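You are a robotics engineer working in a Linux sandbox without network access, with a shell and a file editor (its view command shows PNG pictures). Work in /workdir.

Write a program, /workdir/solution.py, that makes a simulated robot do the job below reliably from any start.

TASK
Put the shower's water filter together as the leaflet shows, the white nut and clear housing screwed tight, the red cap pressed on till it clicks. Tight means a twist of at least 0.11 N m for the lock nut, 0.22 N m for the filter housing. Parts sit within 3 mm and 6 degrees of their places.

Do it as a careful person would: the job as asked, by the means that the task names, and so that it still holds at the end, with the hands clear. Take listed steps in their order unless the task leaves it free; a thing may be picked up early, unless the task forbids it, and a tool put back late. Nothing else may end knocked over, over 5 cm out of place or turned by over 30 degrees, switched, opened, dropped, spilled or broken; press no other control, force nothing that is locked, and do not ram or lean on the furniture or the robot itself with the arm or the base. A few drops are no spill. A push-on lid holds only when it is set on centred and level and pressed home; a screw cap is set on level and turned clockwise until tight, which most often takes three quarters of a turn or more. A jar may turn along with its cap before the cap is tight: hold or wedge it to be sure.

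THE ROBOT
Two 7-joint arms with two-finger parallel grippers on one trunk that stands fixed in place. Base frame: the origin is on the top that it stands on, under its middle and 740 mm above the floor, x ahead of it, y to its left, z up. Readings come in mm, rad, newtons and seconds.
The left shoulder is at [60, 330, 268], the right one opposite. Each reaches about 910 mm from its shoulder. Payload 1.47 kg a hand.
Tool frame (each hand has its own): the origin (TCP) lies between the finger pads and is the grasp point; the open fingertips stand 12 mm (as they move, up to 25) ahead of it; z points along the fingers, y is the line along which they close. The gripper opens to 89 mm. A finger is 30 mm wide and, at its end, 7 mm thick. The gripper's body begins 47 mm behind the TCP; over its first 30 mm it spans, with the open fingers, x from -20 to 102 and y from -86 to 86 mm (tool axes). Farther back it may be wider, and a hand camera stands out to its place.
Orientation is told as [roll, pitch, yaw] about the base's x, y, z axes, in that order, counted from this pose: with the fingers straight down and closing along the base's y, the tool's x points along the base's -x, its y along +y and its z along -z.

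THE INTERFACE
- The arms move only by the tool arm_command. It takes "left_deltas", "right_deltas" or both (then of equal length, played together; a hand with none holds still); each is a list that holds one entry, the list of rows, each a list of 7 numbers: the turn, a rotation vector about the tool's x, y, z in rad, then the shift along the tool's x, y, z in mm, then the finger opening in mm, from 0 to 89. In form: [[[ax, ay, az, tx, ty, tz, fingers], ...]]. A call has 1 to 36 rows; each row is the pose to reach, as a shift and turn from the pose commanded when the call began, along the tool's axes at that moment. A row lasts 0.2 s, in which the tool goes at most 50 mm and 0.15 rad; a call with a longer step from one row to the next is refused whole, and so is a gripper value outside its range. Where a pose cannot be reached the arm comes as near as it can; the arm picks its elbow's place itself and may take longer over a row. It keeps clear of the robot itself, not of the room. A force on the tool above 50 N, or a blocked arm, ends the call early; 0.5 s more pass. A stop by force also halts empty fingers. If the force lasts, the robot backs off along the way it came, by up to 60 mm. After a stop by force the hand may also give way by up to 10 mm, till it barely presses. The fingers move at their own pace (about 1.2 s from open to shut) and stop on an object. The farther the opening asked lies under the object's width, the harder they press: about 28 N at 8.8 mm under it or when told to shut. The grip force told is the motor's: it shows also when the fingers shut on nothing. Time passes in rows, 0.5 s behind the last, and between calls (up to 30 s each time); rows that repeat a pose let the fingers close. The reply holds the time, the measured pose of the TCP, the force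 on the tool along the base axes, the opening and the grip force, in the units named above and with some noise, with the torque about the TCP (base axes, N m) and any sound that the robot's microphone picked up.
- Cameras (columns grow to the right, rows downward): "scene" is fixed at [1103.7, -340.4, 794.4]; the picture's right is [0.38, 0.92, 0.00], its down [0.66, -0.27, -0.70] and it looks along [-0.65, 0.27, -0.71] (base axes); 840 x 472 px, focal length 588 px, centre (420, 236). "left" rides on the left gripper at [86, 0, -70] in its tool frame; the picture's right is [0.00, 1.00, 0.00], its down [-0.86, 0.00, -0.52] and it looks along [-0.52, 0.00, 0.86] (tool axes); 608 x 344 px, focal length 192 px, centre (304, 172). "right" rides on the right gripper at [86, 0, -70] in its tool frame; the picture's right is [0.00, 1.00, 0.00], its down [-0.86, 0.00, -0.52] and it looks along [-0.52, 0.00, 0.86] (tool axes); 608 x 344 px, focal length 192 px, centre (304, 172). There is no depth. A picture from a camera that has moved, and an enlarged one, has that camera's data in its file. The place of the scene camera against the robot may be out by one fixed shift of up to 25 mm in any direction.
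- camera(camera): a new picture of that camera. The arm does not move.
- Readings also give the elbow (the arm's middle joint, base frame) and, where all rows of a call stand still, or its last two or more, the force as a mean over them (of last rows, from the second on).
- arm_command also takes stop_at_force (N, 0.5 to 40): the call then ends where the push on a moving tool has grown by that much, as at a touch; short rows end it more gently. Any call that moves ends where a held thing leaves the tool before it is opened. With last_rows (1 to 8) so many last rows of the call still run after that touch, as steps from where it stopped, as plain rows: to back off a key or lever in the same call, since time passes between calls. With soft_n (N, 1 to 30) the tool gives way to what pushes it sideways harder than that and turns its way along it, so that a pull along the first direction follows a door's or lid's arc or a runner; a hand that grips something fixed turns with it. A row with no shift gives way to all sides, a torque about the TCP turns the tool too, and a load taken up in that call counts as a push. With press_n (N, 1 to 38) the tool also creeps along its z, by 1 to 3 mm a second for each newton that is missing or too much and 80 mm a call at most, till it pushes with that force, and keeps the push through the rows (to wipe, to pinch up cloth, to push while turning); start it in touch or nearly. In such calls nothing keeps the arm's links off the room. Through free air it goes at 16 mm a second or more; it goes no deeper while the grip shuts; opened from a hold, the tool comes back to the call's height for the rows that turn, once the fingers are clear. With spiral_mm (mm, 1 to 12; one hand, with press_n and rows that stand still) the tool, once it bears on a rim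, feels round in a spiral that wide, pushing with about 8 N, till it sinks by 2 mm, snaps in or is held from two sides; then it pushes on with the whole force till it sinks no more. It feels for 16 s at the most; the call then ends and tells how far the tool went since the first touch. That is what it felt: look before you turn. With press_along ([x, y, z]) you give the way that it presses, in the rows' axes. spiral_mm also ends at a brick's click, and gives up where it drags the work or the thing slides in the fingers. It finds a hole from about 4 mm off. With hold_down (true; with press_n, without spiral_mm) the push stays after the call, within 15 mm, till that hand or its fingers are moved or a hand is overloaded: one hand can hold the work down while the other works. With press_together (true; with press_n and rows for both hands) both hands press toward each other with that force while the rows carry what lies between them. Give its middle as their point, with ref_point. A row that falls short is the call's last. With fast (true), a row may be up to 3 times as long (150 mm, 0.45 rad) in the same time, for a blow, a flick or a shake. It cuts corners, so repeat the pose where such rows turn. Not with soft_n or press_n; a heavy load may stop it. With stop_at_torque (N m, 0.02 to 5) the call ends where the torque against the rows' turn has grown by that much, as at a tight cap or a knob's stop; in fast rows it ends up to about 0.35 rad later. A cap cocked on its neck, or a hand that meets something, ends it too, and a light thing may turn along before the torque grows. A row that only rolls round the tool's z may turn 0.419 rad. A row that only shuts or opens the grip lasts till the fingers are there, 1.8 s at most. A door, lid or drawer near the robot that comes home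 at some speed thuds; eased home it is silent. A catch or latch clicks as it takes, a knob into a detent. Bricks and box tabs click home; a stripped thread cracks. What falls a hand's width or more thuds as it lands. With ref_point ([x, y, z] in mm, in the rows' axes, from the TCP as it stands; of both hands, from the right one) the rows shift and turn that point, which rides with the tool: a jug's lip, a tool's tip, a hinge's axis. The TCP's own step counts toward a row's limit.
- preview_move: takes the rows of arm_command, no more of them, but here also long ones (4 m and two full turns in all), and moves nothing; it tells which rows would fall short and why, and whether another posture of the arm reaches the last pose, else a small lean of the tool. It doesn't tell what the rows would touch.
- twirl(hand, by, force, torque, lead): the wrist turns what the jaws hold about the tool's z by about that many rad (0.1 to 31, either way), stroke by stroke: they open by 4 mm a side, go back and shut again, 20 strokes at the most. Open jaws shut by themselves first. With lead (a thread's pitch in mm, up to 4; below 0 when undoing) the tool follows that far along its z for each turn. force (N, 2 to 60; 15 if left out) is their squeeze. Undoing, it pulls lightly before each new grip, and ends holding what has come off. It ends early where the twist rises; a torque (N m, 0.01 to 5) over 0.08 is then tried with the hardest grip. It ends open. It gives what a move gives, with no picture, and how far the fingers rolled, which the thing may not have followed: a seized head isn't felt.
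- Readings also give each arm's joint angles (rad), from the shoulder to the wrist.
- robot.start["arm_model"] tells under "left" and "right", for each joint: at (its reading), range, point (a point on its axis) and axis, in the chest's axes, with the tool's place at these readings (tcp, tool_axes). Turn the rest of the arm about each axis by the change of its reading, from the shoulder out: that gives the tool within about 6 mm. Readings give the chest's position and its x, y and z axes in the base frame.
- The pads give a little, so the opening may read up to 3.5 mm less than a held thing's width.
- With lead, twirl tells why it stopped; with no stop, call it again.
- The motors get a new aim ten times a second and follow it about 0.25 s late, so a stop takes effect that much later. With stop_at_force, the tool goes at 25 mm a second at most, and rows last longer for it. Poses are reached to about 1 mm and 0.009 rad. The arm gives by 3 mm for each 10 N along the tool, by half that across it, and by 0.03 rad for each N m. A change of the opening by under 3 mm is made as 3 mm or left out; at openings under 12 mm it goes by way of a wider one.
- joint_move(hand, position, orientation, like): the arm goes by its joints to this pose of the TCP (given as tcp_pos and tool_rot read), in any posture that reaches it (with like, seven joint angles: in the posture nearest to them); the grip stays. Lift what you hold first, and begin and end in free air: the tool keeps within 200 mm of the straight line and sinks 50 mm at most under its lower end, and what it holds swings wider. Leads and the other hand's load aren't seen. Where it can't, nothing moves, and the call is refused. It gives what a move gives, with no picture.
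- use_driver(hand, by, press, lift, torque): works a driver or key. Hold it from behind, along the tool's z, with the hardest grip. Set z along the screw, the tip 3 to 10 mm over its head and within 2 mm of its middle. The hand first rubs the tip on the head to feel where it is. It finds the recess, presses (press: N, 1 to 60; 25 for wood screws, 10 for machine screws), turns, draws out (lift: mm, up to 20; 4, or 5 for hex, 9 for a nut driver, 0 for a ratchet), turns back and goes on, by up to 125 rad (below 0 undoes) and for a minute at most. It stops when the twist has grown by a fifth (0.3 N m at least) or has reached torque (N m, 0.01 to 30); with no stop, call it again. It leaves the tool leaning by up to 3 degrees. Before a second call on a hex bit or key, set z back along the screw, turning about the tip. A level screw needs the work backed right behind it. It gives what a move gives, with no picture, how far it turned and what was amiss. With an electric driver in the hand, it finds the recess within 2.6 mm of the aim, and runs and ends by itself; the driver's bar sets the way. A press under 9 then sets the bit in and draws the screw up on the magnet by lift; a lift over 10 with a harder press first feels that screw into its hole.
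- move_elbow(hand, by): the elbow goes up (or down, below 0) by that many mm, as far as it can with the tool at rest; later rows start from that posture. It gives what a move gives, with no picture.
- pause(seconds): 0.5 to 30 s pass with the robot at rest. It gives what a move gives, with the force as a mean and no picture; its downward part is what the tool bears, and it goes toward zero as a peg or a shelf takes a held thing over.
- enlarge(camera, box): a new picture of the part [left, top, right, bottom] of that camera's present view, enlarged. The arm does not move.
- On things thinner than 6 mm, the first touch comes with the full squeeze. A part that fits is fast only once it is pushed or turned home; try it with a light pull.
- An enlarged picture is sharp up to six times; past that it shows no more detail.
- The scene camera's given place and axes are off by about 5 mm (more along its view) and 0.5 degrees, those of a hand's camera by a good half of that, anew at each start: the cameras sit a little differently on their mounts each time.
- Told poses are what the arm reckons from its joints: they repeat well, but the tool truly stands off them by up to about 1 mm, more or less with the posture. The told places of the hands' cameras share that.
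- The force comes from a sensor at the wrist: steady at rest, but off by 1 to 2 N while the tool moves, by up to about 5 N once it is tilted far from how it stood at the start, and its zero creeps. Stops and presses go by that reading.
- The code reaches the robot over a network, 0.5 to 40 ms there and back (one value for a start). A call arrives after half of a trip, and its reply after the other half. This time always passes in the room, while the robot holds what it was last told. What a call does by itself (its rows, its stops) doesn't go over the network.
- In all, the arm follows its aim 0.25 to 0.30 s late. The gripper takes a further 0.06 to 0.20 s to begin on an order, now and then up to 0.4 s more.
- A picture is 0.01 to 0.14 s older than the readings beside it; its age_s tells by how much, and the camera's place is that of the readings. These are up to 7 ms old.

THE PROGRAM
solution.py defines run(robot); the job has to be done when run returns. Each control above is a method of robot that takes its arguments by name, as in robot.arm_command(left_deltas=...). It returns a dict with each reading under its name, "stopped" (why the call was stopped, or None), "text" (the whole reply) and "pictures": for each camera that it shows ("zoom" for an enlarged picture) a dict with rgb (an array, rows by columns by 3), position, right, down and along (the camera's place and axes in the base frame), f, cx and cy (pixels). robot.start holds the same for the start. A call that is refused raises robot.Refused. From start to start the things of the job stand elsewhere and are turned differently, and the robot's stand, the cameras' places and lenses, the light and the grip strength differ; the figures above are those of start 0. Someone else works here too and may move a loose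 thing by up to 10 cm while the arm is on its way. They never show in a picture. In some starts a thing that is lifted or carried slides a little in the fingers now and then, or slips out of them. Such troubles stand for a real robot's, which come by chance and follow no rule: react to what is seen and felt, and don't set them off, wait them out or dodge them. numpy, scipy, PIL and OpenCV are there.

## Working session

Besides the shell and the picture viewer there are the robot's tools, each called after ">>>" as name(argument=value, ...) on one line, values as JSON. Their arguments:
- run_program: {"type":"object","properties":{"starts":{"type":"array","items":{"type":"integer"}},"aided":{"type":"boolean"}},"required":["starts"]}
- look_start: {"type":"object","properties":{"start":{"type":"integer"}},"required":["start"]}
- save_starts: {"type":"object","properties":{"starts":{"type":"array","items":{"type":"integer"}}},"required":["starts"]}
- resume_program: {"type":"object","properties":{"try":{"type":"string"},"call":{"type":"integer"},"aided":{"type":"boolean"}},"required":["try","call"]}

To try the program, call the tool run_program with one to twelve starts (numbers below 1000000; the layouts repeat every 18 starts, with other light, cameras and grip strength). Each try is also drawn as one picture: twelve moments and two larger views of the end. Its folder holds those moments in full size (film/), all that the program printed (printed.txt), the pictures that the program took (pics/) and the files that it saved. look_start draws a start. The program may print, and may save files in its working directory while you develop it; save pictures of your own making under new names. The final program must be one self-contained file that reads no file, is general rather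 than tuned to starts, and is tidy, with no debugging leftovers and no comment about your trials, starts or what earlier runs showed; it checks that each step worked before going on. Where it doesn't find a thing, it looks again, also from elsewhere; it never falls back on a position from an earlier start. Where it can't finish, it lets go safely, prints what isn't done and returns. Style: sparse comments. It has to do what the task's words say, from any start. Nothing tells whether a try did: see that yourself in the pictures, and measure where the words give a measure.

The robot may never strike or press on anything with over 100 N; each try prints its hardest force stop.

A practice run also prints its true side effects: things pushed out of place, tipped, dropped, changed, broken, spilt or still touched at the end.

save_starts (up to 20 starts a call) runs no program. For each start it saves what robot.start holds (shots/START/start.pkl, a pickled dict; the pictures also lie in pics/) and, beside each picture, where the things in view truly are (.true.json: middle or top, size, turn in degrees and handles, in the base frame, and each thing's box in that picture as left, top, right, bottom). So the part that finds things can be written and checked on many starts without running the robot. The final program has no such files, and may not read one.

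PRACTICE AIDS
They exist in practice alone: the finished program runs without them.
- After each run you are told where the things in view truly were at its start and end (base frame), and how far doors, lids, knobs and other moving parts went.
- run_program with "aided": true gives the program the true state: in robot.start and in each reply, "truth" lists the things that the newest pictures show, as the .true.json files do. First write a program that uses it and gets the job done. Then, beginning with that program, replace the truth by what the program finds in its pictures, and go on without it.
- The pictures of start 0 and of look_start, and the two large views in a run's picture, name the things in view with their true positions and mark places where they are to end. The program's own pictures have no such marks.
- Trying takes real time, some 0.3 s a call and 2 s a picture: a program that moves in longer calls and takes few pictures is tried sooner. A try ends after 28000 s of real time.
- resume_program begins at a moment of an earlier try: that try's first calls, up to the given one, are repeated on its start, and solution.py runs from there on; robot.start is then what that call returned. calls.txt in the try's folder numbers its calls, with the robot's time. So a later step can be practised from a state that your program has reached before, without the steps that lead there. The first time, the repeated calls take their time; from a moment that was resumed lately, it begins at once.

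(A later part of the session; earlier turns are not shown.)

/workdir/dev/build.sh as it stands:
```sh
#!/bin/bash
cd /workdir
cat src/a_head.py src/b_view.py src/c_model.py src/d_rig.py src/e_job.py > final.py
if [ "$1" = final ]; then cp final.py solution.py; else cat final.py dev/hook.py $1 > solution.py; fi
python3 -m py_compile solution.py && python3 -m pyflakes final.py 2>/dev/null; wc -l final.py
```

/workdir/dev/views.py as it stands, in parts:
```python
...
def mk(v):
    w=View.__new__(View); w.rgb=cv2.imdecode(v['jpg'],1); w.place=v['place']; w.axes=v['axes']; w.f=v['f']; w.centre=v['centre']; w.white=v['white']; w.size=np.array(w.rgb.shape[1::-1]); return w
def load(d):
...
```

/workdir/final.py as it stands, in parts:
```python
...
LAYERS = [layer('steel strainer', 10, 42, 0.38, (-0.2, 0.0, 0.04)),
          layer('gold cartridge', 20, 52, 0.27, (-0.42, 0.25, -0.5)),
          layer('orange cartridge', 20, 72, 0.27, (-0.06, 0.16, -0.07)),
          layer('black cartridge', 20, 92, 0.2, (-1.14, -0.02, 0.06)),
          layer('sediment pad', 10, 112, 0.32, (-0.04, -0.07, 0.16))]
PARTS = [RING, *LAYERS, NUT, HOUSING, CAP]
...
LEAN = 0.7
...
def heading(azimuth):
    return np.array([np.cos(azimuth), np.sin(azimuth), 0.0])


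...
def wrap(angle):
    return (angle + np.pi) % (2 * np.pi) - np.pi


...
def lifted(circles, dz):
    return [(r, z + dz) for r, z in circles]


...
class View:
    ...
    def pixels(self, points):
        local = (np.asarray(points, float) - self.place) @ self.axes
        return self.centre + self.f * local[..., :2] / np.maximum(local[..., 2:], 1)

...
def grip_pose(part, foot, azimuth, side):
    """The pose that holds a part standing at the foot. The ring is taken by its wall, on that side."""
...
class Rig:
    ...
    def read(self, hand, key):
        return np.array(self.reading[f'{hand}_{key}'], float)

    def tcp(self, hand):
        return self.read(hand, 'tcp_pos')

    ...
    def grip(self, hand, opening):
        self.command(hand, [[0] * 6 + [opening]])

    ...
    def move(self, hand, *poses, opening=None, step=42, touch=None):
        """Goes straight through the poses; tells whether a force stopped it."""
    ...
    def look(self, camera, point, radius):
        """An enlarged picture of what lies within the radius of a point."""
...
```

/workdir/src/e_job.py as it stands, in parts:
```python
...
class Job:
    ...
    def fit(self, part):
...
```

```bash
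cd /workdir; grep -n -E "calibrate|stand_by|glance| fit \[|!!" runs/035_start107/log.txt | cut -c1-200 | sed -n 1,200p | awk '/calibrate/{p=1} p' | grep -n -A22 "calibrate left\|calibrate right" | cut -c1-190 | head -120
```

```text
1:16:   3.1 #5    calibrate left
2-17:   3.1 #5     stand_by left
3-25:  16.3 #8      glance left [516.5, -3.0] water filter base
4-28:  16.3 #9      <- glance True
5-29:  16.3 #9     <- stand_by [533.5, -16.0]
6-34:  25.2 #13     fit [533.5, -16.0] [[33.700,5],[28.400,23],[23.600,41.600],[5.300,137]] 9 -> [[535.4, -15.5],0.335]
7-35:  25.2 #13     fit [535.4, -15.5] [[5.300,137]] 3.200 -> [[535.3, -15.3],0.656]
8-36:  25.2 #13     fit [535.4, -15.5] [[33.700,5]] 3.200 -> [[533.8, -14.8],0.335]
9-39:  27.7 #15     fit [533.5, -16.0] [[33.700,5],[28.400,23],[23.600,41.600],[5.300,137]] 9 -> [[530.5, -16.2],0.515]
10-40:  27.7 #15     fit [530.5, -16.2] [[5.300,137]] 3.200 -> [[530.4, -15.9],0.669]
11-41:  27.7 #15     fit [530.5, -16.2] [[33.700,5]] 3.200 -> [[530.7, -16.2],0.535]
12-44:  30.6 #17     fit [533.5, -16.0] [[33.700,5],[28.400,23],[23.600,41.600],[5.300,137]] 9 -> [[529.6, -19.9],0.261]
13-45:  30.6 #17     fit [529.6, -19.9] [[5.300,137]] 3.200 -> [[528.5, -19.0],0.394]
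14-46:  30.6 #17     fit [529.6, -19.9] [[33.700,5]] 3.200 -> [[529.8, -20.5],0.373]
15-49:  33.1 #19     fit [533.5, -16.0] [[33.700,5],[28.400,23],[23.600,41.600],[5.300,137]] 9 -> [[532.0, -23.3],0.417]
16-50:  33.1 #19     fit [532.0, -23.3] [[5.300,137]] 3.200 -> [[531.1, -23.7],0.787]
17-51:  33.1 #19     fit [532.0, -23.3] [[33.700,5]] 3.200 -> [[531.9, -23.1],0.454]
18-54:  36.0 #21     fit [533.5, -16.0] [[33.700,5],[28.400,23],[23.600,41.600],[5.300,137]] 9 -> [[535.7, -21.7],0.473]
19-55:  36.0 #21     fit [535.7, -21.7] [[5.300,137]] 3.200 -> [[535.7, -22.2],0.774]
20-56:  36.0 #21     fit [535.7, -21.7] [[33.700,5]] 3.200 -> [[535.6, -21.3],0.445]
21-61:  43.4 #23    glance left [547.0, 237.0] sealing ring
22-64:  43.4 #24    <- glance True
23-73:  52.1 #28   fit [565.0, 209.0] [[24.100,7],[28.700,7]] 8 -> [[563.1, 211.4],0.345]
--
31:116:  71.6 #46    calibrate right
32-117:  71.6 #46     stand_by right
33-128:  81.2 #52      glance right [530.42, -18.57] water filter base
34-131:  81.2 #53      <- glance True
35-132:  81.2 #53     <- stand_by [531.42, -17.57]
36-137:  89.2 #57     fit [531.42, -17.57] [[33.700,5],[28.400,23],[23.600,41.600],[5.300,137]] 9 -> [[531.02, -22.77],0.260]
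37-138:  89.2 #57     fit [531.02, -22.77] [[5.300,137]] 3.200 -> [[530.52, -20.27],0.311]
38-139:  89.2 #57     fit [531.02, -22.77] [[33.700,5]] 3.200 -> [[531.62, -24.27],0.380]
39-142:  91.9 #59     fit [531.42, -17.57] [[33.700,5],[28.400,23],[23.600,41.600],[5.300,137]] 9 -> [[536.72, -21.17],0.389]
40-143:  91.9 #59     fit [536.72, -21.17] [[5.300,137]] 3.200 -> [[535.62, -20.17],0.524]
41-144:  91.9 #59     fit [536.72, -21.17] [[33.700,5]] 3.200 -> [[538.62, -20.37],0.499]
42-147:  94.8 #61     fit [531.42, -17.57] [[33.700,5],[28.400,23],[23.600,41.600],[5.300,137]] 9 -> [[529.42, -18.67],0.235]
43-148:  94.8 #61     fit [529.42, -18.67] [[5.300,137]] 3.200 -> [[529.02, -18.27],0.432]
44-149:  94.8 #61     fit [529.42, -18.67] [[33.700,5]] 3.200 -> [[525.62, -20.57],0.420]
45-152:  97.5 #63     fit [531.42, -17.57] [[33.700,5],[28.400,23],[23.600,41.600],[5.300,137]] 9 -> [[529.22, -14.57],0.252]
46-153:  97.5 #63     fit [529.22, -14.57] [[5.300,137]] 3.200 -> [[532.92, -16.37],0.417]
47-154:  97.5 #63     fit [529.22, -14.57] [[33.700,5]] 3.200 -> [[529.12, -15.07],0.362]
48-157: 100.4 #65     fit [531.42, -17.57] [[33.700,5],[28.400,23],[23.600,41.600],[5.300,137]] 9 -> [[530.32, -20.17],0.229]
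49-158: 100.4 #65     fit [530.32, -20.17] [[5.300,137]] 3.200 -> [[530.52, -18.97],0.616]
50-159: 100.4 #65     fit [530.32, -20.17] [[33.700,5]] 3.200 -> [[531.32, -16.77],0.349]
51-160: 100.4 #65    !! calibrate Retry('the views of the base do not agree')
52-161: 100.4 #65   !! approach Retry('the views of the base do not agree')
53-162: 100.4 #65  !! pick Retry('the views of the base do not agree')
54:168: 101.3 #66    calibrate right
55-169: 101.3 #66     stand_by right
56-178: 104.6 #70      glance right [531.42, -17.57] water filter base
57-181: 104.6 #71      <- glance True
58-182: 104.6 #71     <- stand_by [530.42, -18.57]
59-187: 112.5 #75     fit [530.42, -18.57] [[33.700,5],[28.400,23],[23.600,41.600],[5.300,137]] 9 -> [[531.92, -23.57],0.257]
60-188: 112.5 #75     fit [531.92, -23.57] [[5.300,137]] 3.200 -> [[531.32, -20.07],0.371]
61-189: 112.5 #75     fit [531.92, -23.57] [[33.700,5]] 3.200 -> [[532.42, -23.97],0.406]
62-192: 115.1 #77     fit [530.42, -18.57] [[33.700,5],[28.400,23],[23.600,41.600],[5.300,137]] 9 -> [[537.52, -20.97],0.368]
63-193: 115.1 #77     fit [537.52, -20.97] [[5.300,137]] 3.200 -> [[535.72, -20.17],0.526]
64-194: 115.1 #77     fit [537.52, -20.97] [[33.700,5]] 3.200 -> [[535.82, -20.77],0.513]
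65-197: 118.0 #79     fit [530.42, -18.57] [[33.700,5],[28.400,23],[23.600,41.600],[5.300,137]] 9 -> [[529.72, -18.47],0.231]
66-198: 118.0 #79     fit [529.72, -18.47] [[5.300,137]] 3.200 -> [[529.22, -17.97],0.474]
67-199: 118.0 #79     fit [529.72, -18.47] [[33.700,5]] 3.200 -> [[525.92, -20.07],0.430]
68-202: 120.7 #81     fit [530.42, -18.57] [[33.700,5],[28.400,23],[23.600,41.600],[5.300,137]] 9 -> [[529.12, -14.77],0.251]
69-203: 120.7 #81     fit [529.12, -14.77] [[5.300,137]] 3.200 -> [[530.82, -16.17],0.231]
70-204: 120.7 #81     fit [529.12, -14.77] [[33.700,5]] 3.200 -> [[530.62, -13.37],0.353]
71-207: 123.6 #83     fit [530.42, -18.57] [[33.700,5],[28.400,23],[23.600,41.600],[5.300,137]] 9 -> [[529.52, -19.87],0.235]
72-208: 123.6 #83     fit [529.52, -19.87] [[5.300,137]] 3.200 -> [[529.82, -18.97],0.621]
73-209: 123.6 #83     fit [529.52, -19.87] [[33.700,5]] 3.200 -> [[527.22, -21.17],0.314]
74-210: 123.6 #83    !! calibrate Retry('the views of the base do not agree')
75-211: 123.6 #83   !! approach Retry('the views of the base do not agree')
76-212: 123.6 #83  !! pick Retry('the views of the base do not agree')
77:218: 124.5 #84    calibrate right
78-219: 124.5 #84     stand_by right
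79-228: 127.8 #88      glance right [530.42, -18.57] water filter base
80-231: 127.8 #89      <- glance True
81-232: 127.8 #89     <- stand_by [531.42, -18.57]
82-237: 135.6 #93     fit [531.42, -18.57] [[33.700,5],[28.400,23],[23.600,41.600],[5.300,137]] 9 -> [[531.82, -23.37],0.275]
83-238: 135.6 #93     fit [531.82, -23.37] [[5.300,137]] 3.200 -> [[531.32, -20.27],0.367]
84-239: 135.6 #93     fit [531.82, -23.37] [[33.700,5]] 3.200 -> [[532.02, -23.67],0.387]
85-242: 138.2 #95     fit [531.42, -18.57] [[33.700,5],[28.400,23],[23.600,41.600],[5.300,137]] 9 -> [[538.02, -20.17],0.362]
86-243: 138.2 #95     fit [538.02, -20.17] [[5.300,137]] 3.200 -> [[535.62, -20.07],0.510]
87-244: 138.2 #95     fit [538.02, -20.17] [[33.700,5]] 3.200 -> [[538.62, -20.37],0.515]
88-247: 141.0 #97     fit [531.42, -18.57] [[33.700,5],[28.400,23],[23.600,41.600],[5.300,137]] 9 -> [[530.52, -18.57],0.231]
89-248: 141.0 #97     fit [530.52, -18.57] [[5.300,137]] 3.200 -> [[529.12, -18.17],0.383]
90-249: 141.0 #97     fit [530.52, -18.57] [[33.700,5]] 3.200 -> [[532.62, -17.77],0.342]
91-252: 143.7 #99     fit [531.42, -18.57] [[33.700,5],[28.400,23],[23.600,41.600],[5.300,137]] 9 -> [[530.12, -14.07],0.229]
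92-253: 143.7 #99     fit [530.12, -14.07] [[5.300,137]] 3.200 -> [[533.12, -16.57],0.362]
93-254: 143.7 #99     fit [530.12, -14.07] [[33.700,5]] 3.200 -> [[529.32, -15.17],0.357]
94-257: 146.6 #101     fit [531.42, -18.57] [[33.700,5],[28.400,23],[23.600,41.600],[5.300,137]] 9 -> [[529.92, -19.97],0.241]
95-258: 146.6 #101     fit [529.92, -19.97] [[5.300,137]] 3.200 -> [[530.12, -18.97],0.628]
96-259: 146.6 #101     fit [529.92, -19.97] [[33.700,5]] 3.200 -> [[531.62, -17.37],0.331]
97-264: 152.0 #103    glance right [472.5, -120.0] steel strainer
98-267: 152.0 #104    <- glance True
99-276: 159.6 #108   fit [473.5, -124.0] [[6.400,14],[19.450,14],[21.050,14]] 8 -> [[472.9, -124.1],0.802]
```

```bash
cd /workdir; grep -n -E "<- measure_axis|<- stand_by|tighten|<- stroke" runs/035_start109/log.txt | cut -c1-160; echo; grep -n -A14 " drag " runs/035_start103/log.txt | cut -c1-200 | head -70
```

```text
35:  20.9 #13     <- stand_by [485.0, -109.5]
94:  60.3 #38    <- measure_axis [485.64, -106.69]
155:  94.9 #66    <- measure_axis [484.14, -103.39]
216: 137.2 #96    <- measure_axis [484.04, -103.89]
272: 170.0 #121    <- measure_axis [483.74, -103.49]
328: 198.2 #146    <- measure_axis [484.04, -103.29]
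385: 228.7 #172    <- measure_axis [483.64, -103.59]
444: 257.7 #200    <- measure_axis [484.3, -103.3]
472: 283.0 #217   <- stroke 0.020
476: 291.0 #219   <- stroke 0.000
480: 298.6 #221   <- stroke 0.020
484: 306.4 #223   <- stroke 0.020
489: 314.7 #226   <- stroke 0.020
494: 323.1 #229   <- stroke 0.010
498: 330.8 #231   <- stroke 0.000
502: 338.5 #233   <- stroke 0.040
507: 347.0 #236   <- stroke 0.080
508: 347.0 #236   tighten lock nut 19 [483.3, -103.3, 156.0, 2.81, 0.0]
516: 355.9 #243   <- tighten 0.160
517: 355.9 #243   tighten lock nut 20 [486.8, -101.0, 156.0, 2.81, 0.0]
525: 365.0 #250   <- tighten 0.220
568: 390.4 #269    <- measure_axis [487.7, -97.7]
612: 422.4 #289   <- stroke 0.040
616: 429.8 #291   <- stroke 0.010
620: 437.5 #293   <- stroke 0.040
624: 445.1 #295   <- stroke 0.030
628: 452.8 #297   <- stroke 0.070
632: 460.4 #299   <- stroke 0.140
633: 460.4 #299   tighten filter housing 28 [487.4, -98.7, 135.0, 2.81, 0.0]
641: 469.8 #306   <- tighten 0.260
642: 469.8 #306   tighten filter housing 29 [493.6, -96.1, 135.0, 2.81, 0.0]
650: 478.6 #313   <- tighten 0.240
651: 478.6 #313   tighten filter housing 30 [499.8, -93.1, 135.0, 2.81, 0.0]
659: 488.2 #320   <- tighten 0.310
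703: 516.0 #339    <- measure_axis [499.8, -89.2]

394: 227.1 #177   drag sediment pad [160.8, -115.2, 0.0]
395- 227.9 #178      . arm r 1  [164.700,-114.700,53.400] F [1.400,1.300,0.900] M 0.080 w 53.600 j [2.35, -1.06, -1.69, 2.57, -0.62, 1.23, -1.94]  
396- 229.3 #179      . arm r 1  [164.800,-114.700,53.300] F [1.100,1.000,0.900] M 0.070 w 14.800 j [2.35, -1.06, -1.69, 2.57, -0.62, 1.23, -1.94]  
397- 231.7 #180      . arm r 14 {stop_at_f:2} [164.600,-114.200,42.900] F [1.000,0.800,1.700] M 0.060 w 14.800 j [2.38, -1.06, -1.73, 2.57, -0.64, 1.21, -1.93] stopped in row 9 (right hand): the force
398- 234.4 #181      . arm r 11  [185.000,-133.800,41.600] F [-0.100,2.000,3.000] M 0.080 w 14.800 j [2.3, -1.06, -1.73, 2.56, -0.65, 1.26, -2.0]  
399- 235.2 #182      . arm r 1  [184.500,-134.600,61.100] F [1.000,0.900,1.000] M 0.050 w 14.800 j [2.26, -1.05, -1.66, 2.56, -0.6, 1.3, -2.0]  
400- 235.2 #182  !! pick Retry('the sediment pad lay too near the rim of a tray and was slid clear')
401- 235.2 #182  put_back
402- 236.2 #183     . arm r 1  [184.300,-134.500,61.000] F [1.000,1.100,1.000] M 0.070 w 26.800 j [2.26, -1.05, -1.66, 2.56, -0.6, 1.3, -2.0]  
403- 237.8 #184     . arm r 5  [184.100,-134.100,205.800] F [1.100,0.900,0.900] M 0.050 w 26.800 j [2.12, -1.06, -1.21, 2.44, -0.31, 1.62, -1.91]  
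404- 237.8 #184  pick sediment pad
405- 237.8 #184   approach sediment pad
406- 237.8 #184    pickings -> [St(2.0,r,2.63,0),St(2.1,r,2.81,0),St(2.1,r,2.46,0),St(2.4,r,-2.97,0)..29]
407- 237.8 #184    park left
408- 240.1 #186      . arm r 7  [224.100,-158.600,205.000] F [0.700,0.600,0.900] M 0.080 w 88.400 j [1.62, -1.15, -1.13, 2.61, -0.29, 1.41, -1.61]  
--
424: 248.2 #191   drag sediment pad [175.2, -123.9, 4.0]
425- 249.0 #192      . arm r 1  [178.000,-127.800,57.300] F [0.500,0.400,0.700] M 0.060 w 53.600 j [1.56, -0.88, -1.54, 3.04, -0.46, 0.62, -1.61]  
426- 250.4 #193      . arm r 1  [177.800,-127.400,57.300] F [0.200,0.300,0.800] M 0.040 w 14.400 j [1.56, -0.88, -1.54, 3.04, -0.46, 0.62, -1.61]  
427- 253.2 #194      . arm r 14 {stop_at_f:2} [178.100,-127.600,42.900] F [0.800,0.600,1.000] M 0.060 w 14.400 j [1.64, -0.83, -1.62, 3.04, -0.48, 0.55, -1.64] stopped in row 12 (right hand): the forc
428- 256.0 #195      . arm r 11  [198.500,-147.700,41.100] F [0.200,0.700,0.600] M 0.060 w 14.400 j [1.57, -0.84, -1.64, 2.99, -0.48, 0.63, -1.7]  
429- 256.8 #196      . arm r 1  [198.300,-147.500,61.700] F [0.700,0.400,0.500] M 0.070 w 14.400 j [1.47, -0.9, -1.5, 3.0, -0.45, 0.72, -1.66]  
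430- 256.8 #196  !! pick Retry('the sediment pad lay too near the rim of a tray and was slid clear')
431- 256.8 #196  put_back
432- 257.9 #197     . arm r 1  [198.200,-147.400,61.700] F [0.500,0.500,0.700] M 0.070 w 26.400 j [1.47, -0.9, -1.51, 3.0, -0.45, 0.72, -1.66]  
433- 259.5 #198     . arm r 5  [198.400,-146.900,204.600] F [0.400,0.400,0.400] M 0.050 w 26.400 j [1.31, -1.22, -0.95, 2.85, -0.2, 1.21, -1.4]  
434- 259.5 #198  pick sediment pad
435- 259.5 #198   approach sediment pad
436- 259.5 #198    pickings -> [St(1.9,r,2.46,0),St(2.2,r,2.63,0),St(2.3,r,2.28,0),St(2.5,r,2.81,0)..30]
437- 259.5 #198    park left
438- 261.6 #200      . arm r 3  [233.800,-175.500,204.900] F [0.300,0.500,0.800] M 0.050 w 88.800 j [1.43, -1.15, -1.09, 2.67, -0.25, 1.36, -1.6]  
--
454: 269.5 #205   drag sediment pad [175.3, -124.6, 4.0]
455- 270.3 #206      . arm r 1  [178.700,-128.200,57.300] F [0.300,0.600,0.600] M 0.060 w 53.600 j [1.55, -0.83, -1.48, 3.05, -0.37, 0.6, -1.67]  
456- 271.9 #207      . arm r 1  [178.800,-128.200,57.300] F [0.400,0.700,0.700] M 0.070 w 14.800 j [1.55, -0.83, -1.48, 3.05, -0.37, 0.6, -1.67]  
457- 274.8 #208      . arm r 14 {stop_at_f:2} [178.300,-127.500,42.900] F [0.500,0.700,1.500] M 0.040 w 14.800 j [1.64, -0.79, -1.58, 3.05, -0.37, 0.52, -1.7] stopped in row 12 (right hand): the force
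458- 277.5 #209      . arm r 11  [198.000,-147.500,41.300] F [0.000,0.300,0.500] M 0.020 w 14.800 j [1.58, -0.8, -1.61, 3.0, -0.38, 0.61, -1.77]  
459- 278.3 #210      . arm r 1  [197.800,-147.800,61.000] F [0.400,0.200,0.400] M 0.030 w 14.800 j [1.47, -0.85, -1.47, 3.0, -0.37, 0.7, -1.73]  
460- 278.3 #210  !! pick Retry('the sediment pad lay too near the rim of a tray and was slid clear')
461- 278.3 #210  put_back
462- 279.7 #211     . arm r 1  [197.800,-147.800,60.900] F [0.200,0.500,0.400] M 0.040 w 26.800 j [1.47, -0.85, -1.48, 3.0, -0.37, 0.7, -1.73]  
463- 281.3 #212     . arm r 5  [197.900,-147.800,205.800] F [1.100,0.400,0.200] M 0.090 w 26.800 j [1.27, -1.19, -0.92, 2.86, -0.15, 1.21, -1.45]  
464- 281.3 #212  pick sediment pad
465- 281.3 #212   approach sediment pad
466- 281.3 #212    pickings -> [St(1.9,r,2.46,0),St(2.2,r,2.63,0),St(2.3,r,2.28,0),St(2.6,r,2.81,0)..30]
467- 281.3 #212    park left
468- 282.8 #214      . arm r 3  [233.500,-175.200,204.300] F [0.400,0.400,0.600] M 0.050 w 88.400 j [1.4, -1.1, -1.08, 2.67, -0.21, 1.35, -1.65]  
```

```bash
cd /workdir; cat dev/views.py; sed -n 380,393p runs/035_start103/log.txt | cut -c1-220;  sed -n 408,424p runs/035_start103/log.txt | cut -c1-220; sed -n 468,490p runs/035_start103/log.txt | cut -c1-220; grep -n "pic " runs/035_start107/log.txt | sed -n 14,40p | cut -c1-120
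```

```text
import sys,re,glob,pickle; sys.path.insert(0,'/workdir')
from final import *
def mk(v):
    w=View.__new__(View); w.rgb=cv2.imdecode(v['jpg'],1); w.place=v['place']; w.axes=v['axes']; w.f=v['f']; w.centre=v['centre']; w.white=v['white']; w.size=np.array(w.rgb.shape[1::-1]); return w
def load(d):
    V={v['pic']:v for v in pickle.load(open(d+'/V.pkl','rb'))}; st=[]; cur=None; out=[]; last=None
    for l in open(d+'/log.txt'):
        m=re.match(r' *[\d.]+ #\d+ ( *)(\S+) ?(.*)',l)
        if not m: continue
        dep,w,rest=len(m.group(1)),m.group(2),m.group(3)
        if w=='fit' and dep==0: cur=[p for p in PARTS if p.name==rest.strip()][0]
        if w in('glance','calibrate','pick','sits','measure_axis','measure_hold','survey'): ctx=w
        if w=='<-' and rest.startswith('approach'): ctx='pick'
        if w=='<-' and rest.startswith('stand_by'): ctx='calibrate'
        if w=='.' and rest.startswith('pic '):
            n=int(rest.split()[1]); last=None
            if n in V: last=dict(V[n],ctx=ctx,part=cur,truth={},run=d); out.append(last)
        if w=='truth' and last:
            name=rest.split(' [')[0]; last['truth'][name]=list(map(float,re.findall(r'-?\d+\.?\d*',rest)))
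    return out
def runs(*pats): return sorted(sum((glob.glob(f'/workdir/runs/{p}*') for p in pats),[]))
 218.2 #172    first_reached -> St(2.0,r,2.63,0)
 218.2 #172    glance right [160.0, -116.0] sediment pad
 218.2 #173       . pic 44 {camera:right, box:[131,85,478,281]} 
 218.2 #173     find -> {sediment :[[160.0, -116.0],0.628]}
 218.2 #173    <- glance True
 218.2 #173   <- approach [[160.0, -116.0],3,None]
 218.2 #173   pickings -> [St(2.3,r,-2.97,0),St(2.5,r,-2.79,0),St(2.6,r,-2.62,0),St(2.7,r,-3.14,0)..12]
 218.2 #173   park left
 220.7 #175     . arm r 7  [165.100,-114.500,204.900] F [1.200,1.100,1.000] M 0.070 w 53.600 j [2.19, -1.09, -1.21, 2.46, -0.32, 1.57, -1.82]  
 220.7 #175   travel -> True
 220.7 #175   first_reached -> St(2.3,r,-2.97,0)
 227.1 #176     . arm r 9 {stop_at_f:5} [163.700,-115.300,61.600] F [1.100,1.200,1.000] M 0.080 w 53.600 j [2.33, -1.06, -1.66, 2.58, -0.6, 1.25, -1.93]  
 227.1 #177     . pic 45 {camera:right, box:[232,184,376,265]} 
 227.1 #177   fit [160.0, -116.0] [[6.400,10],[19.450,10],[21.050,10]] 8 -> [[160.8, -115.2],0.475]
 240.1 #186      . arm r 7  [224.100,-158.600,205.000] F [0.700,0.600,0.900] M 0.080 w 88.400 j [1.62, -1.15, -1.13, 2.61, -0.29, 1.41, -1.61]  
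 240.1 #186    travel -> True
 240.1 #186    first_reached -> St(2.0,r,2.63,0)
 240.1 #186    glance right [180.6, -135.0] sediment pad
 240.1 #187       . pic 46 {camera:right, box:[132,84,477,280]} 
 240.1 #187     find -> {sediment :[[174.6, -124.0],0.622]}
 240.1 #187    <- glance True
 240.1 #187   <- approach [[174.6, -124.0],3,None]
 240.1 #187   pickings -> [St(5.1,r,2.28,0),St(14.2,r,2.46,0),St(16.5,r,2.63,0),St(16.6,r,2.81,0)..10]
 240.1 #187   park left
 242.0 #189     . arm r 4  [178.000,-127.100,204.400] F [0.300,0.700,0.700] M 0.070 w 53.600 j [1.37, -1.26, -0.92, 2.9, -0.2, 1.15, -1.31]  
 242.0 #189   travel -> True
 242.0 #189   first_reached -> St(5.1,r,2.28,0)
 248.2 #190     . arm r 8 {stop_at_f:5} [176.600,-127.200,66.400] F [0.300,0.700,0.800] M 0.070 w 53.600 j [1.52, -0.91, -1.47, 3.05, -0.45, 0.67, -1.57]  
 248.2 #191     . pic 47 {camera:right, box:[234,183,377,265]} 
 248.2 #191   fit [174.6, -124.0] [[6.400,14],[19.450,14],[21.050,14]] 8 -> [[175.2, -123.9],0.770]
 248.2 #191   drag sediment pad [175.2, -123.9, 4.0]
 282.8 #214      . arm r 3  [233.500,-175.200,204.300] F [0.400,0.400,0.600] M 0.050 w 88.400 j [1.4, -1.1, -1.08, 2.67, -0.21, 1.35, -1.65]  
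 282.8 #214    travel -> True
 282.8 #214    first_reached -> St(1.9,r,2.46,0)
 282.8 #214    glance right [195.1, -144.4] sediment pad
 282.8 #215       . pic 50 {camera:right, box:[131,85,477,281]} 
 282.8 #215     find -> {sediment :[[174.1, -126.4],0.601]}
 282.8 #215    <- glance True
 282.8 #215   <- approach [[174.1, -126.4],3,None]
 282.8 #215   pickings -> [St(5.1,r,2.28,0),St(8.0,r,2.46,0),St(11.9,r,-2.44,0),St(16.5,r,2.63,0)..10]
 282.8 #215   park left
 284.5 #217     . arm r 3  [176.700,-129.700,205.300] F [0.400,0.300,0.500] M 0.040 w 53.600 j [1.3, -1.2, -0.86, 2.91, -0.11, 1.15, -1.39]  
 284.5 #217   travel -> True
 284.5 #217   first_reached -> St(5.1,r,2.28,0)
 290.7 #218     . arm r 8 {stop_at_f:5} [176.700,-129.200,65.000] F [0.300,0.300,0.700] M 0.040 w 53.600 j [1.49, -0.82, -1.39, 3.06, -0.28, 0.63, -1.71]  
 290.7 #219     . pic 51 {camera:right, box:[232,184,377,266]} 
 290.7 #219   fit [174.1, -126.4] [[6.400,14],[19.450,14],[21.050,14]] 8 -> [[174.1, -126.1],0.771]
 291.7 #220     . arm r 1  [177.000,-129.400,48.200] F [0.300,0.600,0.800] M 0.060 w 53.600 j [1.59, -0.76, -1.49, 3.06, -0.28, 0.55, -1.75]  
 293.1 #221     . arm r 4 {stop_at_f:3} [176.500,-129.400,34.800] F [0.000,0.400,0.600] M 0.030 w 53.600 j [1.67, -0.73, -1.6, 3.06, -0.28, 0.47, -1.79]  
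 294.8 #222     . arm r 1  [176.600,-129.400,34.600] F [-0.200,0.300,1.000] M 0.020 w 42.800 j [1.67, -0.73, -1.6, 3.06, -0.28, 0.47, -1.79]  
 294.8 #222  place sediment pad
 294.8 #222   carry sediment pad
 294.8 #222    park left
 298.9 #224      . arm r 17  [544.400,-243.300,174.500] F [0.100,0.300,0.500] M 0.030 w 42.800 j [2.06, -0.98, -1.78, 1.75, -0.28, 1.35, -1.72]  
91:  58.0 #35      . pic 14 {camera:left, box:[238,166,446,284]} 
99:  67.8 #41      . pic 15 {camera:left, box:[336,227,526,335]} 
107:  71.6 #46     . pic 16 {camera:left, box:[253,155,353,211]} 
129:  81.2 #53         . pic 17 {camera:right, box:[134,72,475,265]} 
136:  89.2 #57       . pic 18 {camera:right, box:[213,91,395,194]} 
141:  91.9 #59       . pic 19 {camera:right, box:[221,52,389,147]} 
146:  94.8 #61       . pic 20 {camera:right, box:[172,94,373,208]} 
151:  97.5 #63       . pic 21 {camera:right, box:[244,89,426,193]} 
156: 100.4 #65       . pic 22 {camera:right, box:[229,105,377,188]} 
179: 104.6 #71         . pic 23 {camera:right, box:[134,70,475,263]} 
186: 112.5 #75       . pic 24 {camera:right, box:[213,90,394,193]} 
191: 115.1 #77       . pic 25 {camera:right, box:[220,51,388,147]} 
196: 118.0 #79       . pic 26 {camera:right, box:[171,95,372,209]} 
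201: 120.7 #81       . pic 27 {camera:right, box:[243,90,426,193]} 
206: 123.6 #83       . pic 28 {camera:right, box:[230,104,378,188]} 
229: 127.8 #89         . pic 29 {camera:right, box:[134,71,476,264]} 
236: 135.6 #93       . pic 30 {camera:right, box:[213,90,395,193]} 
241: 138.2 #95       . pic 31 {camera:right, box:[221,51,390,146]} 
246: 141.0 #97       . pic 32 {camera:right, box:[169,93,371,208]} 
251: 143.7 #99       . pic 33 {camera:right, box:[243,91,424,194]} 
256: 146.6 #101       . pic 34 {camera:right, box:[231,104,379,187]} 
265: 152.0 #104       . pic 35 {camera:right, box:[132,83,478,279]} 
275: 159.6 #108     . pic 36 {camera:right, box:[232,183,376,264]} 
287: 165.2 #114       . pic 37 {camera:right, box:[221,104,389,199]} 
293: 165.2 #115      . pic 38 {camera:right, box:[218,179,391,277]} 
303: 175.5 #123      . pic 39 {camera:right, box:[216,221,406,328]} 
311: 179.1 #128     . pic 40 {camera:right, box:[250,150,358,212]} 
```

```bash
cd /workdir; cat > /tmp/m.py <<'EOF'
import sys; sys.path.insert(0,'/workdir/dev')
from views import *
V={v['pic']:v for v in pickle.load(open('/workdir/runs/035_start107/V.pkl','rb'))}
ims=[]
for n in (18,19,20,21,22,16):
    w=mk(V[n]); im=w.rgb.copy()
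    for (r,z),c in (((33.7,5),(255,0,0)),((5.3,137),(0,160,0))):
        for a in np.arange(0,6.28,0.2):
            p=w.pixels([531.5+r*np.cos(a),-19+r*np.sin(a),z]); cv2.circle(im,tuple(int(x) for x in p),1,c,-1)
    ims.append(cv2.resize(im,(608,344)))
cv2.imwrite('/tmp/a.png',np.vstack([np.hstack(ims[:2]),np.hstack(ims[2:4]),np.hstack(ims[4:])])[...,::-1])
V={v['pic']:v for v in pickle.load(open('/workdir/runs/035_start103/V.pkl','rb'))}
ims=[cv2.resize(mk(V[n]).rgb,(608,344)) for n in (44,45,46,47)]
cv2.imwrite('/tmp/b.png',np.vstack([np.hstack(ims[:2]),np.hstack(ims[2:4])])[...,::-1])
EOF
python3 /tmp/m.py; tail -1 runs/035_start107/log.txt
```

```text
 609.3 #409 mount {left:[2.35, -2.87, 2.39, 0.76, -1.86, -2.05], right:[-6.06, 0.17, 8.86, 0.85, -0.46, 6.07]}
```

View /tmp/a.png

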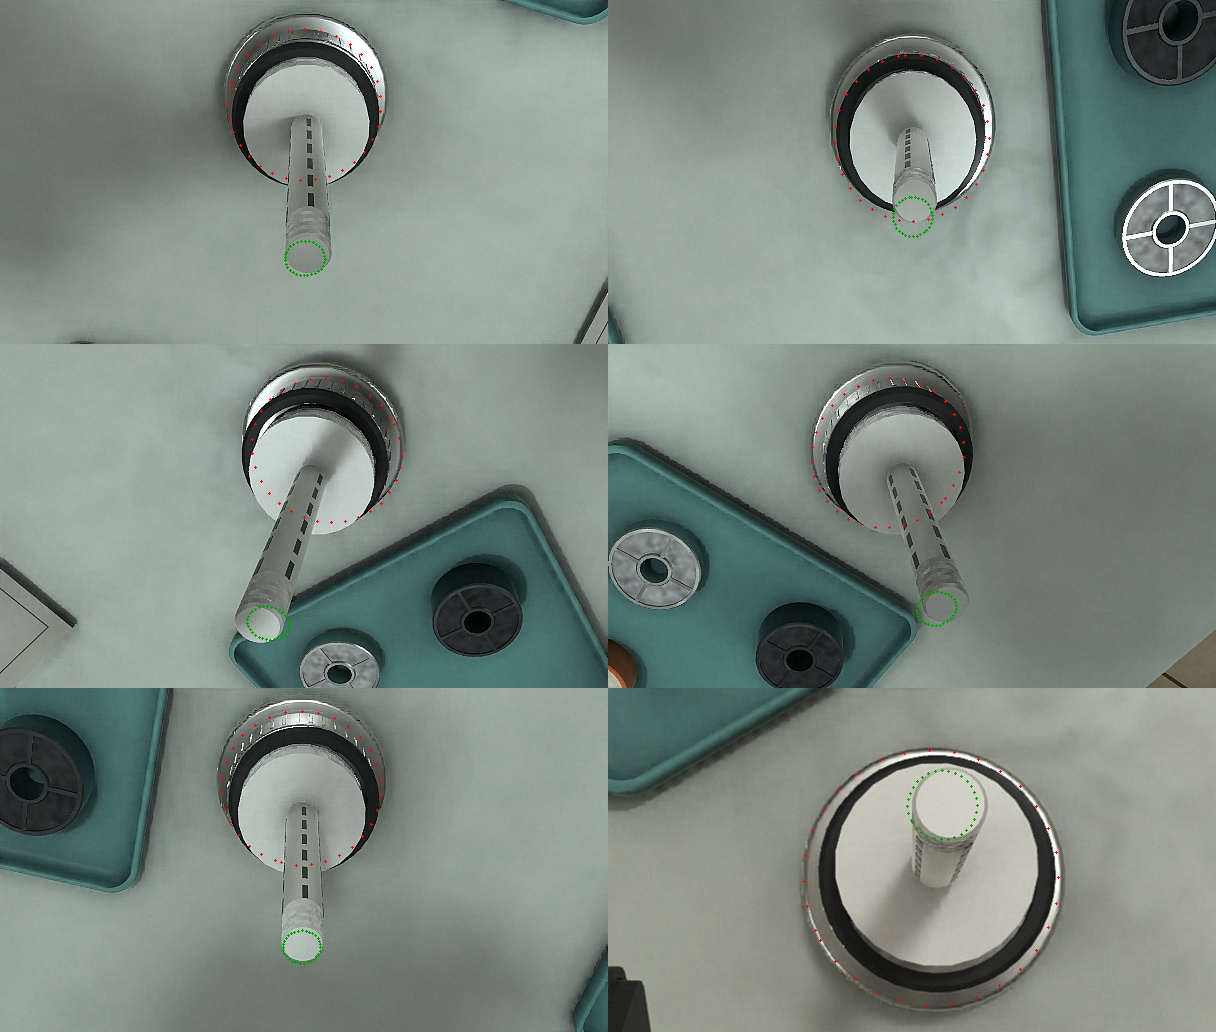

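View /tmp/b.png

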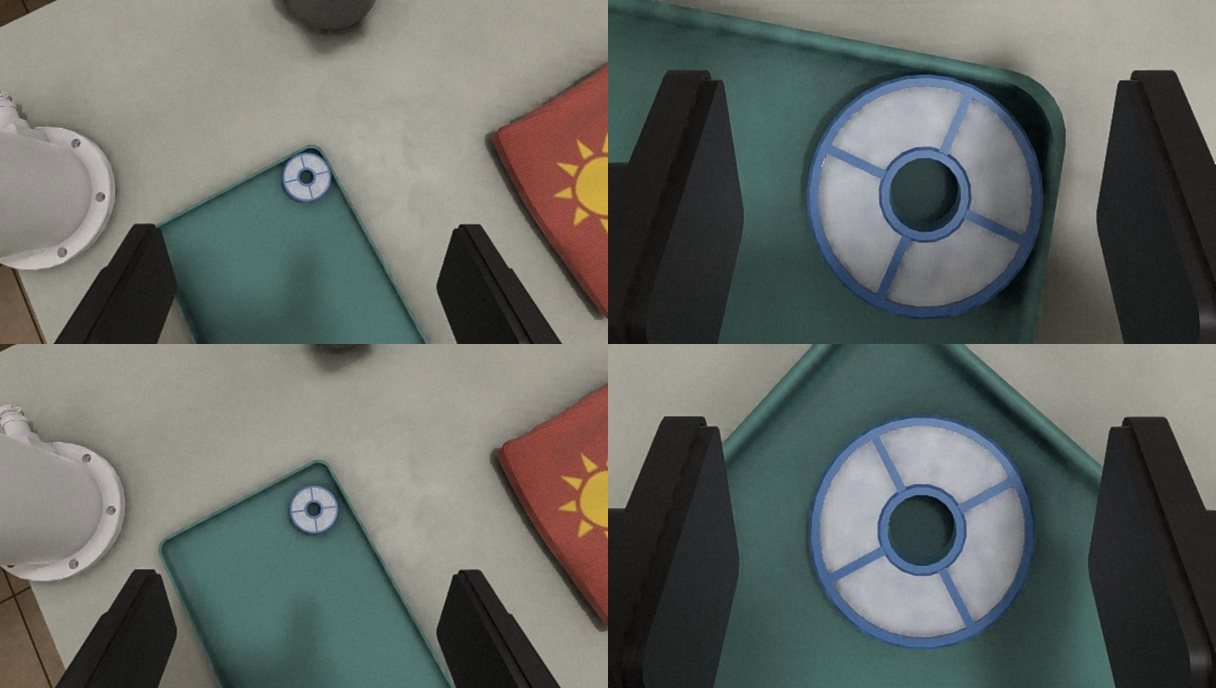

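```bash
cd /workdir; cat dev/x5.py | head -30; cat > dev/x6.py <<'EOF'
def _DEV(job):
    rig=job.rig; hand=job.hand='right'; part=LAYERS[4]; job.done+=PARTS[:5]
    rig.mount_error[hand]=np.zeros(6)
    xy=np.array([175.2,-123.9]); az=2.28
    def see(xy):
        rig.move(hand, grip_pose(part, np.r_[xy,4+32], az, 0), opening=54)
        v=rig.look(hand,np.r_[xy,14],55); return v.fit(xy,lifted(part.edges,4),30)[0]
    xy=see(xy)
    k=0
    for opening,deep,tilt in ((15,1.5,LEAN),(15,3,LEAN),(0,1.5,LEAN),(0,3,LEAN),(15,2,0.0),(0,2,0.0),(24,2,LEAN),(8,2,LEAN)):
      for turn in (np.pi,0.0,np.pi*0.7,-np.pi*0.3):
        way=24*heading(az+turn)
        if np.linalg.norm((xy+way[:2])-[215,-165])>np.linalg.norm((xy-way[:2])-[215,-165])+12: way=-way; turn=wrap(turn+np.pi)
        foot=np.r_[xy,4]
        pose=grip_pose(part._replace(width=0,depth=part.height),foot,az,0) if tilt else np.r_[xy,14+24.5,az,0]
        rig.move(hand,pose+[0,0,15,0,0]); rig.grip(hand,opening)
        rig.move(hand,pose-[0,0,6,0,0],step=1.5,touch=2)
        z=rig.tcp(hand)[2]-pose[2]
        pose=rig.pose(hand)-[0,0,deep,0,0]
        rig.move(hand,pose); F0=rig.read(hand,'contact_force')
        rig.move(hand,pose+np.r_[way,0,0],step=3); F=rig.read(hand,'contact_force')
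        rig.move(hand,rig.pose(hand)+[0,0,20,0,0])
        new=see(xy+way[:2]/2); d=new-xy; xy=new
        print(f'open {opening} deep {deep} tilt {tilt} turn {turn:.1f} z {z:.1f} F0 {F0[2]} F {F[2]} moved {d@way[:2]/24:.1f} of 24, across {np.cross(way[:2]/24,d):.1f}')
EOF
dev/build.sh dev/x6.py
```

```text
def _tr(job, part, tag):
    job.rig.robot.camera(camera='scene'); job.rig.robot.camera(camera=job.hand)
    t = _T[part.name]; print(' ', tag, part.name, t['centre'], 'yaw', t['yaw'], 'tilt', t['tilt'], 't', _S['t'])
def _recover(job, part, n=5):
    job.finder.upset = True; job.laid = None; job.balked = []
    for _ in range(n):
        try:
            job.pick(part); return True
        except Retry as e:
            print('   ', e); job.put_back(); _tr(job, part, '   now')
        except Failed as e:
            print('FAILED', e); break
def _flip(job, part):
    rig = job.rig; job.balked = []; job.laid = None
    try:
        xy = job.approach(part).xy; fl = job.table.floor(xy); b = rig.arms[job.hand].bearing(xy)
        job.turn_over(part, np.r_[xy, fl + 14], b + np.arange(8) * np.pi / 4)
        job.finder.upset = True
        job.pick(part)
    except Retry as e: print('setup', e)
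    job.put_back(); _tr(job, part, 'flipped')
def _DEV(job):
    rig = job.rig
    rig.park_both(); job.finder.survey()
    for tall in (BASE, HOUSING.name): job.finder.spot(None, tall)
    part = HOUSING
    _recover(job, part)
    p = rig.pose(job.hand)
    rig.move(job.hand, p + [0, 0, 25, 0, 0], np.r_[p[:2], p[2] + 25, p[3], 0.15]); job.let_go(89)
1427 final.py
```

>>> resume_program(try="035_start103", call=191)

```text
start 103: the program ran to its end; ended at 600 s after 261 calls; force stops 1, the hardest at 50 N; side effects: none; picture: runs/036_start103/film.png
truly, at the start (base frame, mm): water filter base middle [507.0, -177.0, 69.0], turned -39.0 degrees; sealing ring middle [656.0, -206.0, 14.0], turned 93.0 degrees; steel strainer middle [330.0, -139.0, 9.0], turned 89.0 degrees; gold cartridge middle [210.0, -204.0, 14.0], turned -3.0 degrees; orange cartridge middle [255.0, -138.0, 14.0], turned 89.0 degrees; black cartridge middle [329.0, -219.0, 14.0], turned 89.0 degrees; sediment pad middle [160.0, -115.0, 9.0], turned -104.0 degrees; lock nut middle [627.0, -127.0, 12.0], turned 93.0 degrees; filter housing middle [765.0, -144.0, 73.0], turned 93.0 degrees; dust cap middle [690.0, -123.0, 12.0], turned 93.0 degrees; filter leaflet middle [671.0, 143.0, 133.0], turned -11.0 degrees; small red t-shirt middle [296.0, 146.0, 11.0], its own corners (two of the hem, then the upper outer ends) [[269.0, 255.0, 12.0], [343.0, 255.0, 8.0], [362.0, 176.0, 9.0], [231.0, 174.0, 11.0]], the middle of its top edge [291.0, 258.0, 8.0], 27% lying open; filter layer tray middle [254.0, -178.0, 7.0], turned -1.0 degrees; filter housing tray middle [704.0, -168.0, 7.0], turned 3.0 degrees
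truly, at the end (base frame, mm): water filter base middle [507.0, -176.0, 69.0], turned -38.0 degrees; sealing ring middle [508.0, -176.0, 27.0], turned 84.0 degrees; steel strainer middle [508.0, -176.0, 47.0], turned 81.0 degrees; gold cartridge middle [507.0, -176.0, 62.0], turned -10.0 degrees; orange cartridge middle [508.0, -176.0, 82.0], turned 86.0 degrees; black cartridge middle [507.0, -176.0, 102.0], turned 86.0 degrees; sediment pad middle [191.0, -141.0, 9.0], turned -104.0 degrees; lock nut middle [627.0, -127.0, 12.0], turned 93.0 degrees; filter housing middle [765.0, -144.0, 73.0], turned 93.0 degrees; dust cap middle [690.0, -123.0, 12.0], turned 93.0 degrees; filter layer tray middle [257.0, -181.0, 7.0], turned -1.0 degrees; small red t-shirt middle [296.0, 146.0, 11.0], its own corners (two of the hem, then the upper outer ends) [[269.0, 255.0, 12.0], [343.0, 255.0, 8.0], [362.0, 176.0, 9.0], [231.0, 174.0, 11.0]], the middle of its top edge [291.0, 258.0, 8.0], 27% lying open
 across -0.7
open 15 deep 1.5 tilt 0.7 turn 2.2 z 0.7 F0 4.9 F 12.6 moved 0.9 of 24, across 0.5
open 15 deep 1.5 tilt 0.7 turn 2.2 z 0.7 F0 4.8 F 12.6 moved 1.0 of 24, across -0.0
open 15 deep 3 tilt 0.7 turn 3.1 z 0.7 F0 12.7 F 0.5 moved -0.1 of 24, across 0.3
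open 15 deep 3 tilt 0.7 turn -3.1 z 0.8 F0 13.3 F 0.1 moved -10.8 of 24, across 0.2
open 15 deep 3 tilt 0.7 turn 2.2 z 0.7 F0 13.5 F 18.8 moved 1.0 of 24, across 0.5
open 15 deep 3 tilt 0.7 turn 2.2 z 0.9 F0 13.3 F 17.8 moved 0.7 of 24, across 0.2
open 0 deep 1.5 tilt 0.7 turn 3.1 z -0.0 F0 4.5 F 16.0 moved 7.8 of 24, across -0.3
open 0 deep 1.5 tilt 0.7 turn -3.1 z -0.0 F0 5.0 F 12.0 moved 6.4 of 24, across -0.7
open 0 deep 1.5 tilt 0.7 turn 2.2 z -0.1 F0 4.7 F 14.6 moved 4.1 of 24, across 0.6
open 0 deep 1.5 tilt 0.7 turn 2.2 z -0.0 F0 5.0 F 12.1 moved 0.6 of 24, across -0.0
open 0 deep 3 tilt 0.7 turn 3.1 z 0.2 F0 13.2 F 27.6 moved 4.2 of 24, across -1.1
open 0 deep 3 tilt 0.7 turn -3.1 z 0.1 F0 14.3 F 23.2 moved 12.4 of 24, across -2.0
open 0 deep 3 tilt 0.7 turn 2.2 z -0.2 F0 13.5 F 23.0 moved 12.0 of 24, across 2.8
open 0 deep 3 tilt 0.7 turn -0.9 z 0.1 F0 12.6 F 2.2 moved 6.9 of 24, across -0.2
open 15 deep 2 tilt 0.0 turn 3.1 z 0.8 F0 6.2 F 11.5 moved 1.0 of 24, across 0.6
open 15 deep 2 tilt 0.0 turn -3.1 z 0.8 F0 6.5 F 11.4 moved 0.7 of 24, across 0.2
open 15 deep 2 tilt 0.0 turn 2.2 z 0.7 F0 6.1 F 9.6 moved 0.9 of 24, across 0.5
open 15 deep 2 tilt 0.0 turn -0.9 z 0.7 F0 7.1 F 17.1 moved 1.2 of 24, across 0.0
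open 0 deep 2 tilt 0.0 turn 3.1 z 0.0 F0 7.1 F 12.7 moved -0.4 of 24, across 0.3
open 0 deep 2 tilt 0.0 turn -3.1 z -0.1 F0 7.5 F 13.3 moved 1.2 of 24, across -0.3
open 0 deep 2 tilt 0.0 turn 2.2 z -0.1 F0 7.2 F 10.0 moved -0.3 of 24, across 0.4
open 0 deep 2 tilt 0.0 turn -0.9 z 0.0 F0 7.4 F 17.8 moved -0.7 of 24, across 0.1
open 24 deep 2 tilt 0.7 turn 3.1 z 0.8 F0 8.0 F 0.6 moved 0.6 of 24, across 0.8
open 24 deep 2 tilt 0.7 turn -3.1 z 0.7 F0 8.0 F 0.5 moved 1.3 of 24, across 0.6
open 24 deep 2 tilt 0.7 turn 2.2 z 0.6 F0 7.6 F 9.3 moved 1.6 of 24, across 0.5
open 24 deep 2 tilt 0.7 turn -0.9 z 0.7 F0 7.5 F 6.6 moved 6.6 of 24, across 2.3
open 8 deep 2 tilt 0.7 turn 3.1 z 0.5 F0 7.3 F 0.9 moved -0.8 of 24, across -0.3
open 8 deep 2 tilt 0.7 turn -3.1 z 0.7 F0 7.6 F 0.5 moved -0.1 of 24, across -0.3
open 8 deep 2 tilt 0.7 turn 2.2 z 0.5 F0 8.6 F 13.3 moved 1.1 of 24, across 0.6
open 8 deep 2 tilt 0.7 turn -0.9 z 0.8 F0 8.4 F 9.9 moved 11.9 of 24, across -0.2
t 599.6 real 498 cpu 3
```

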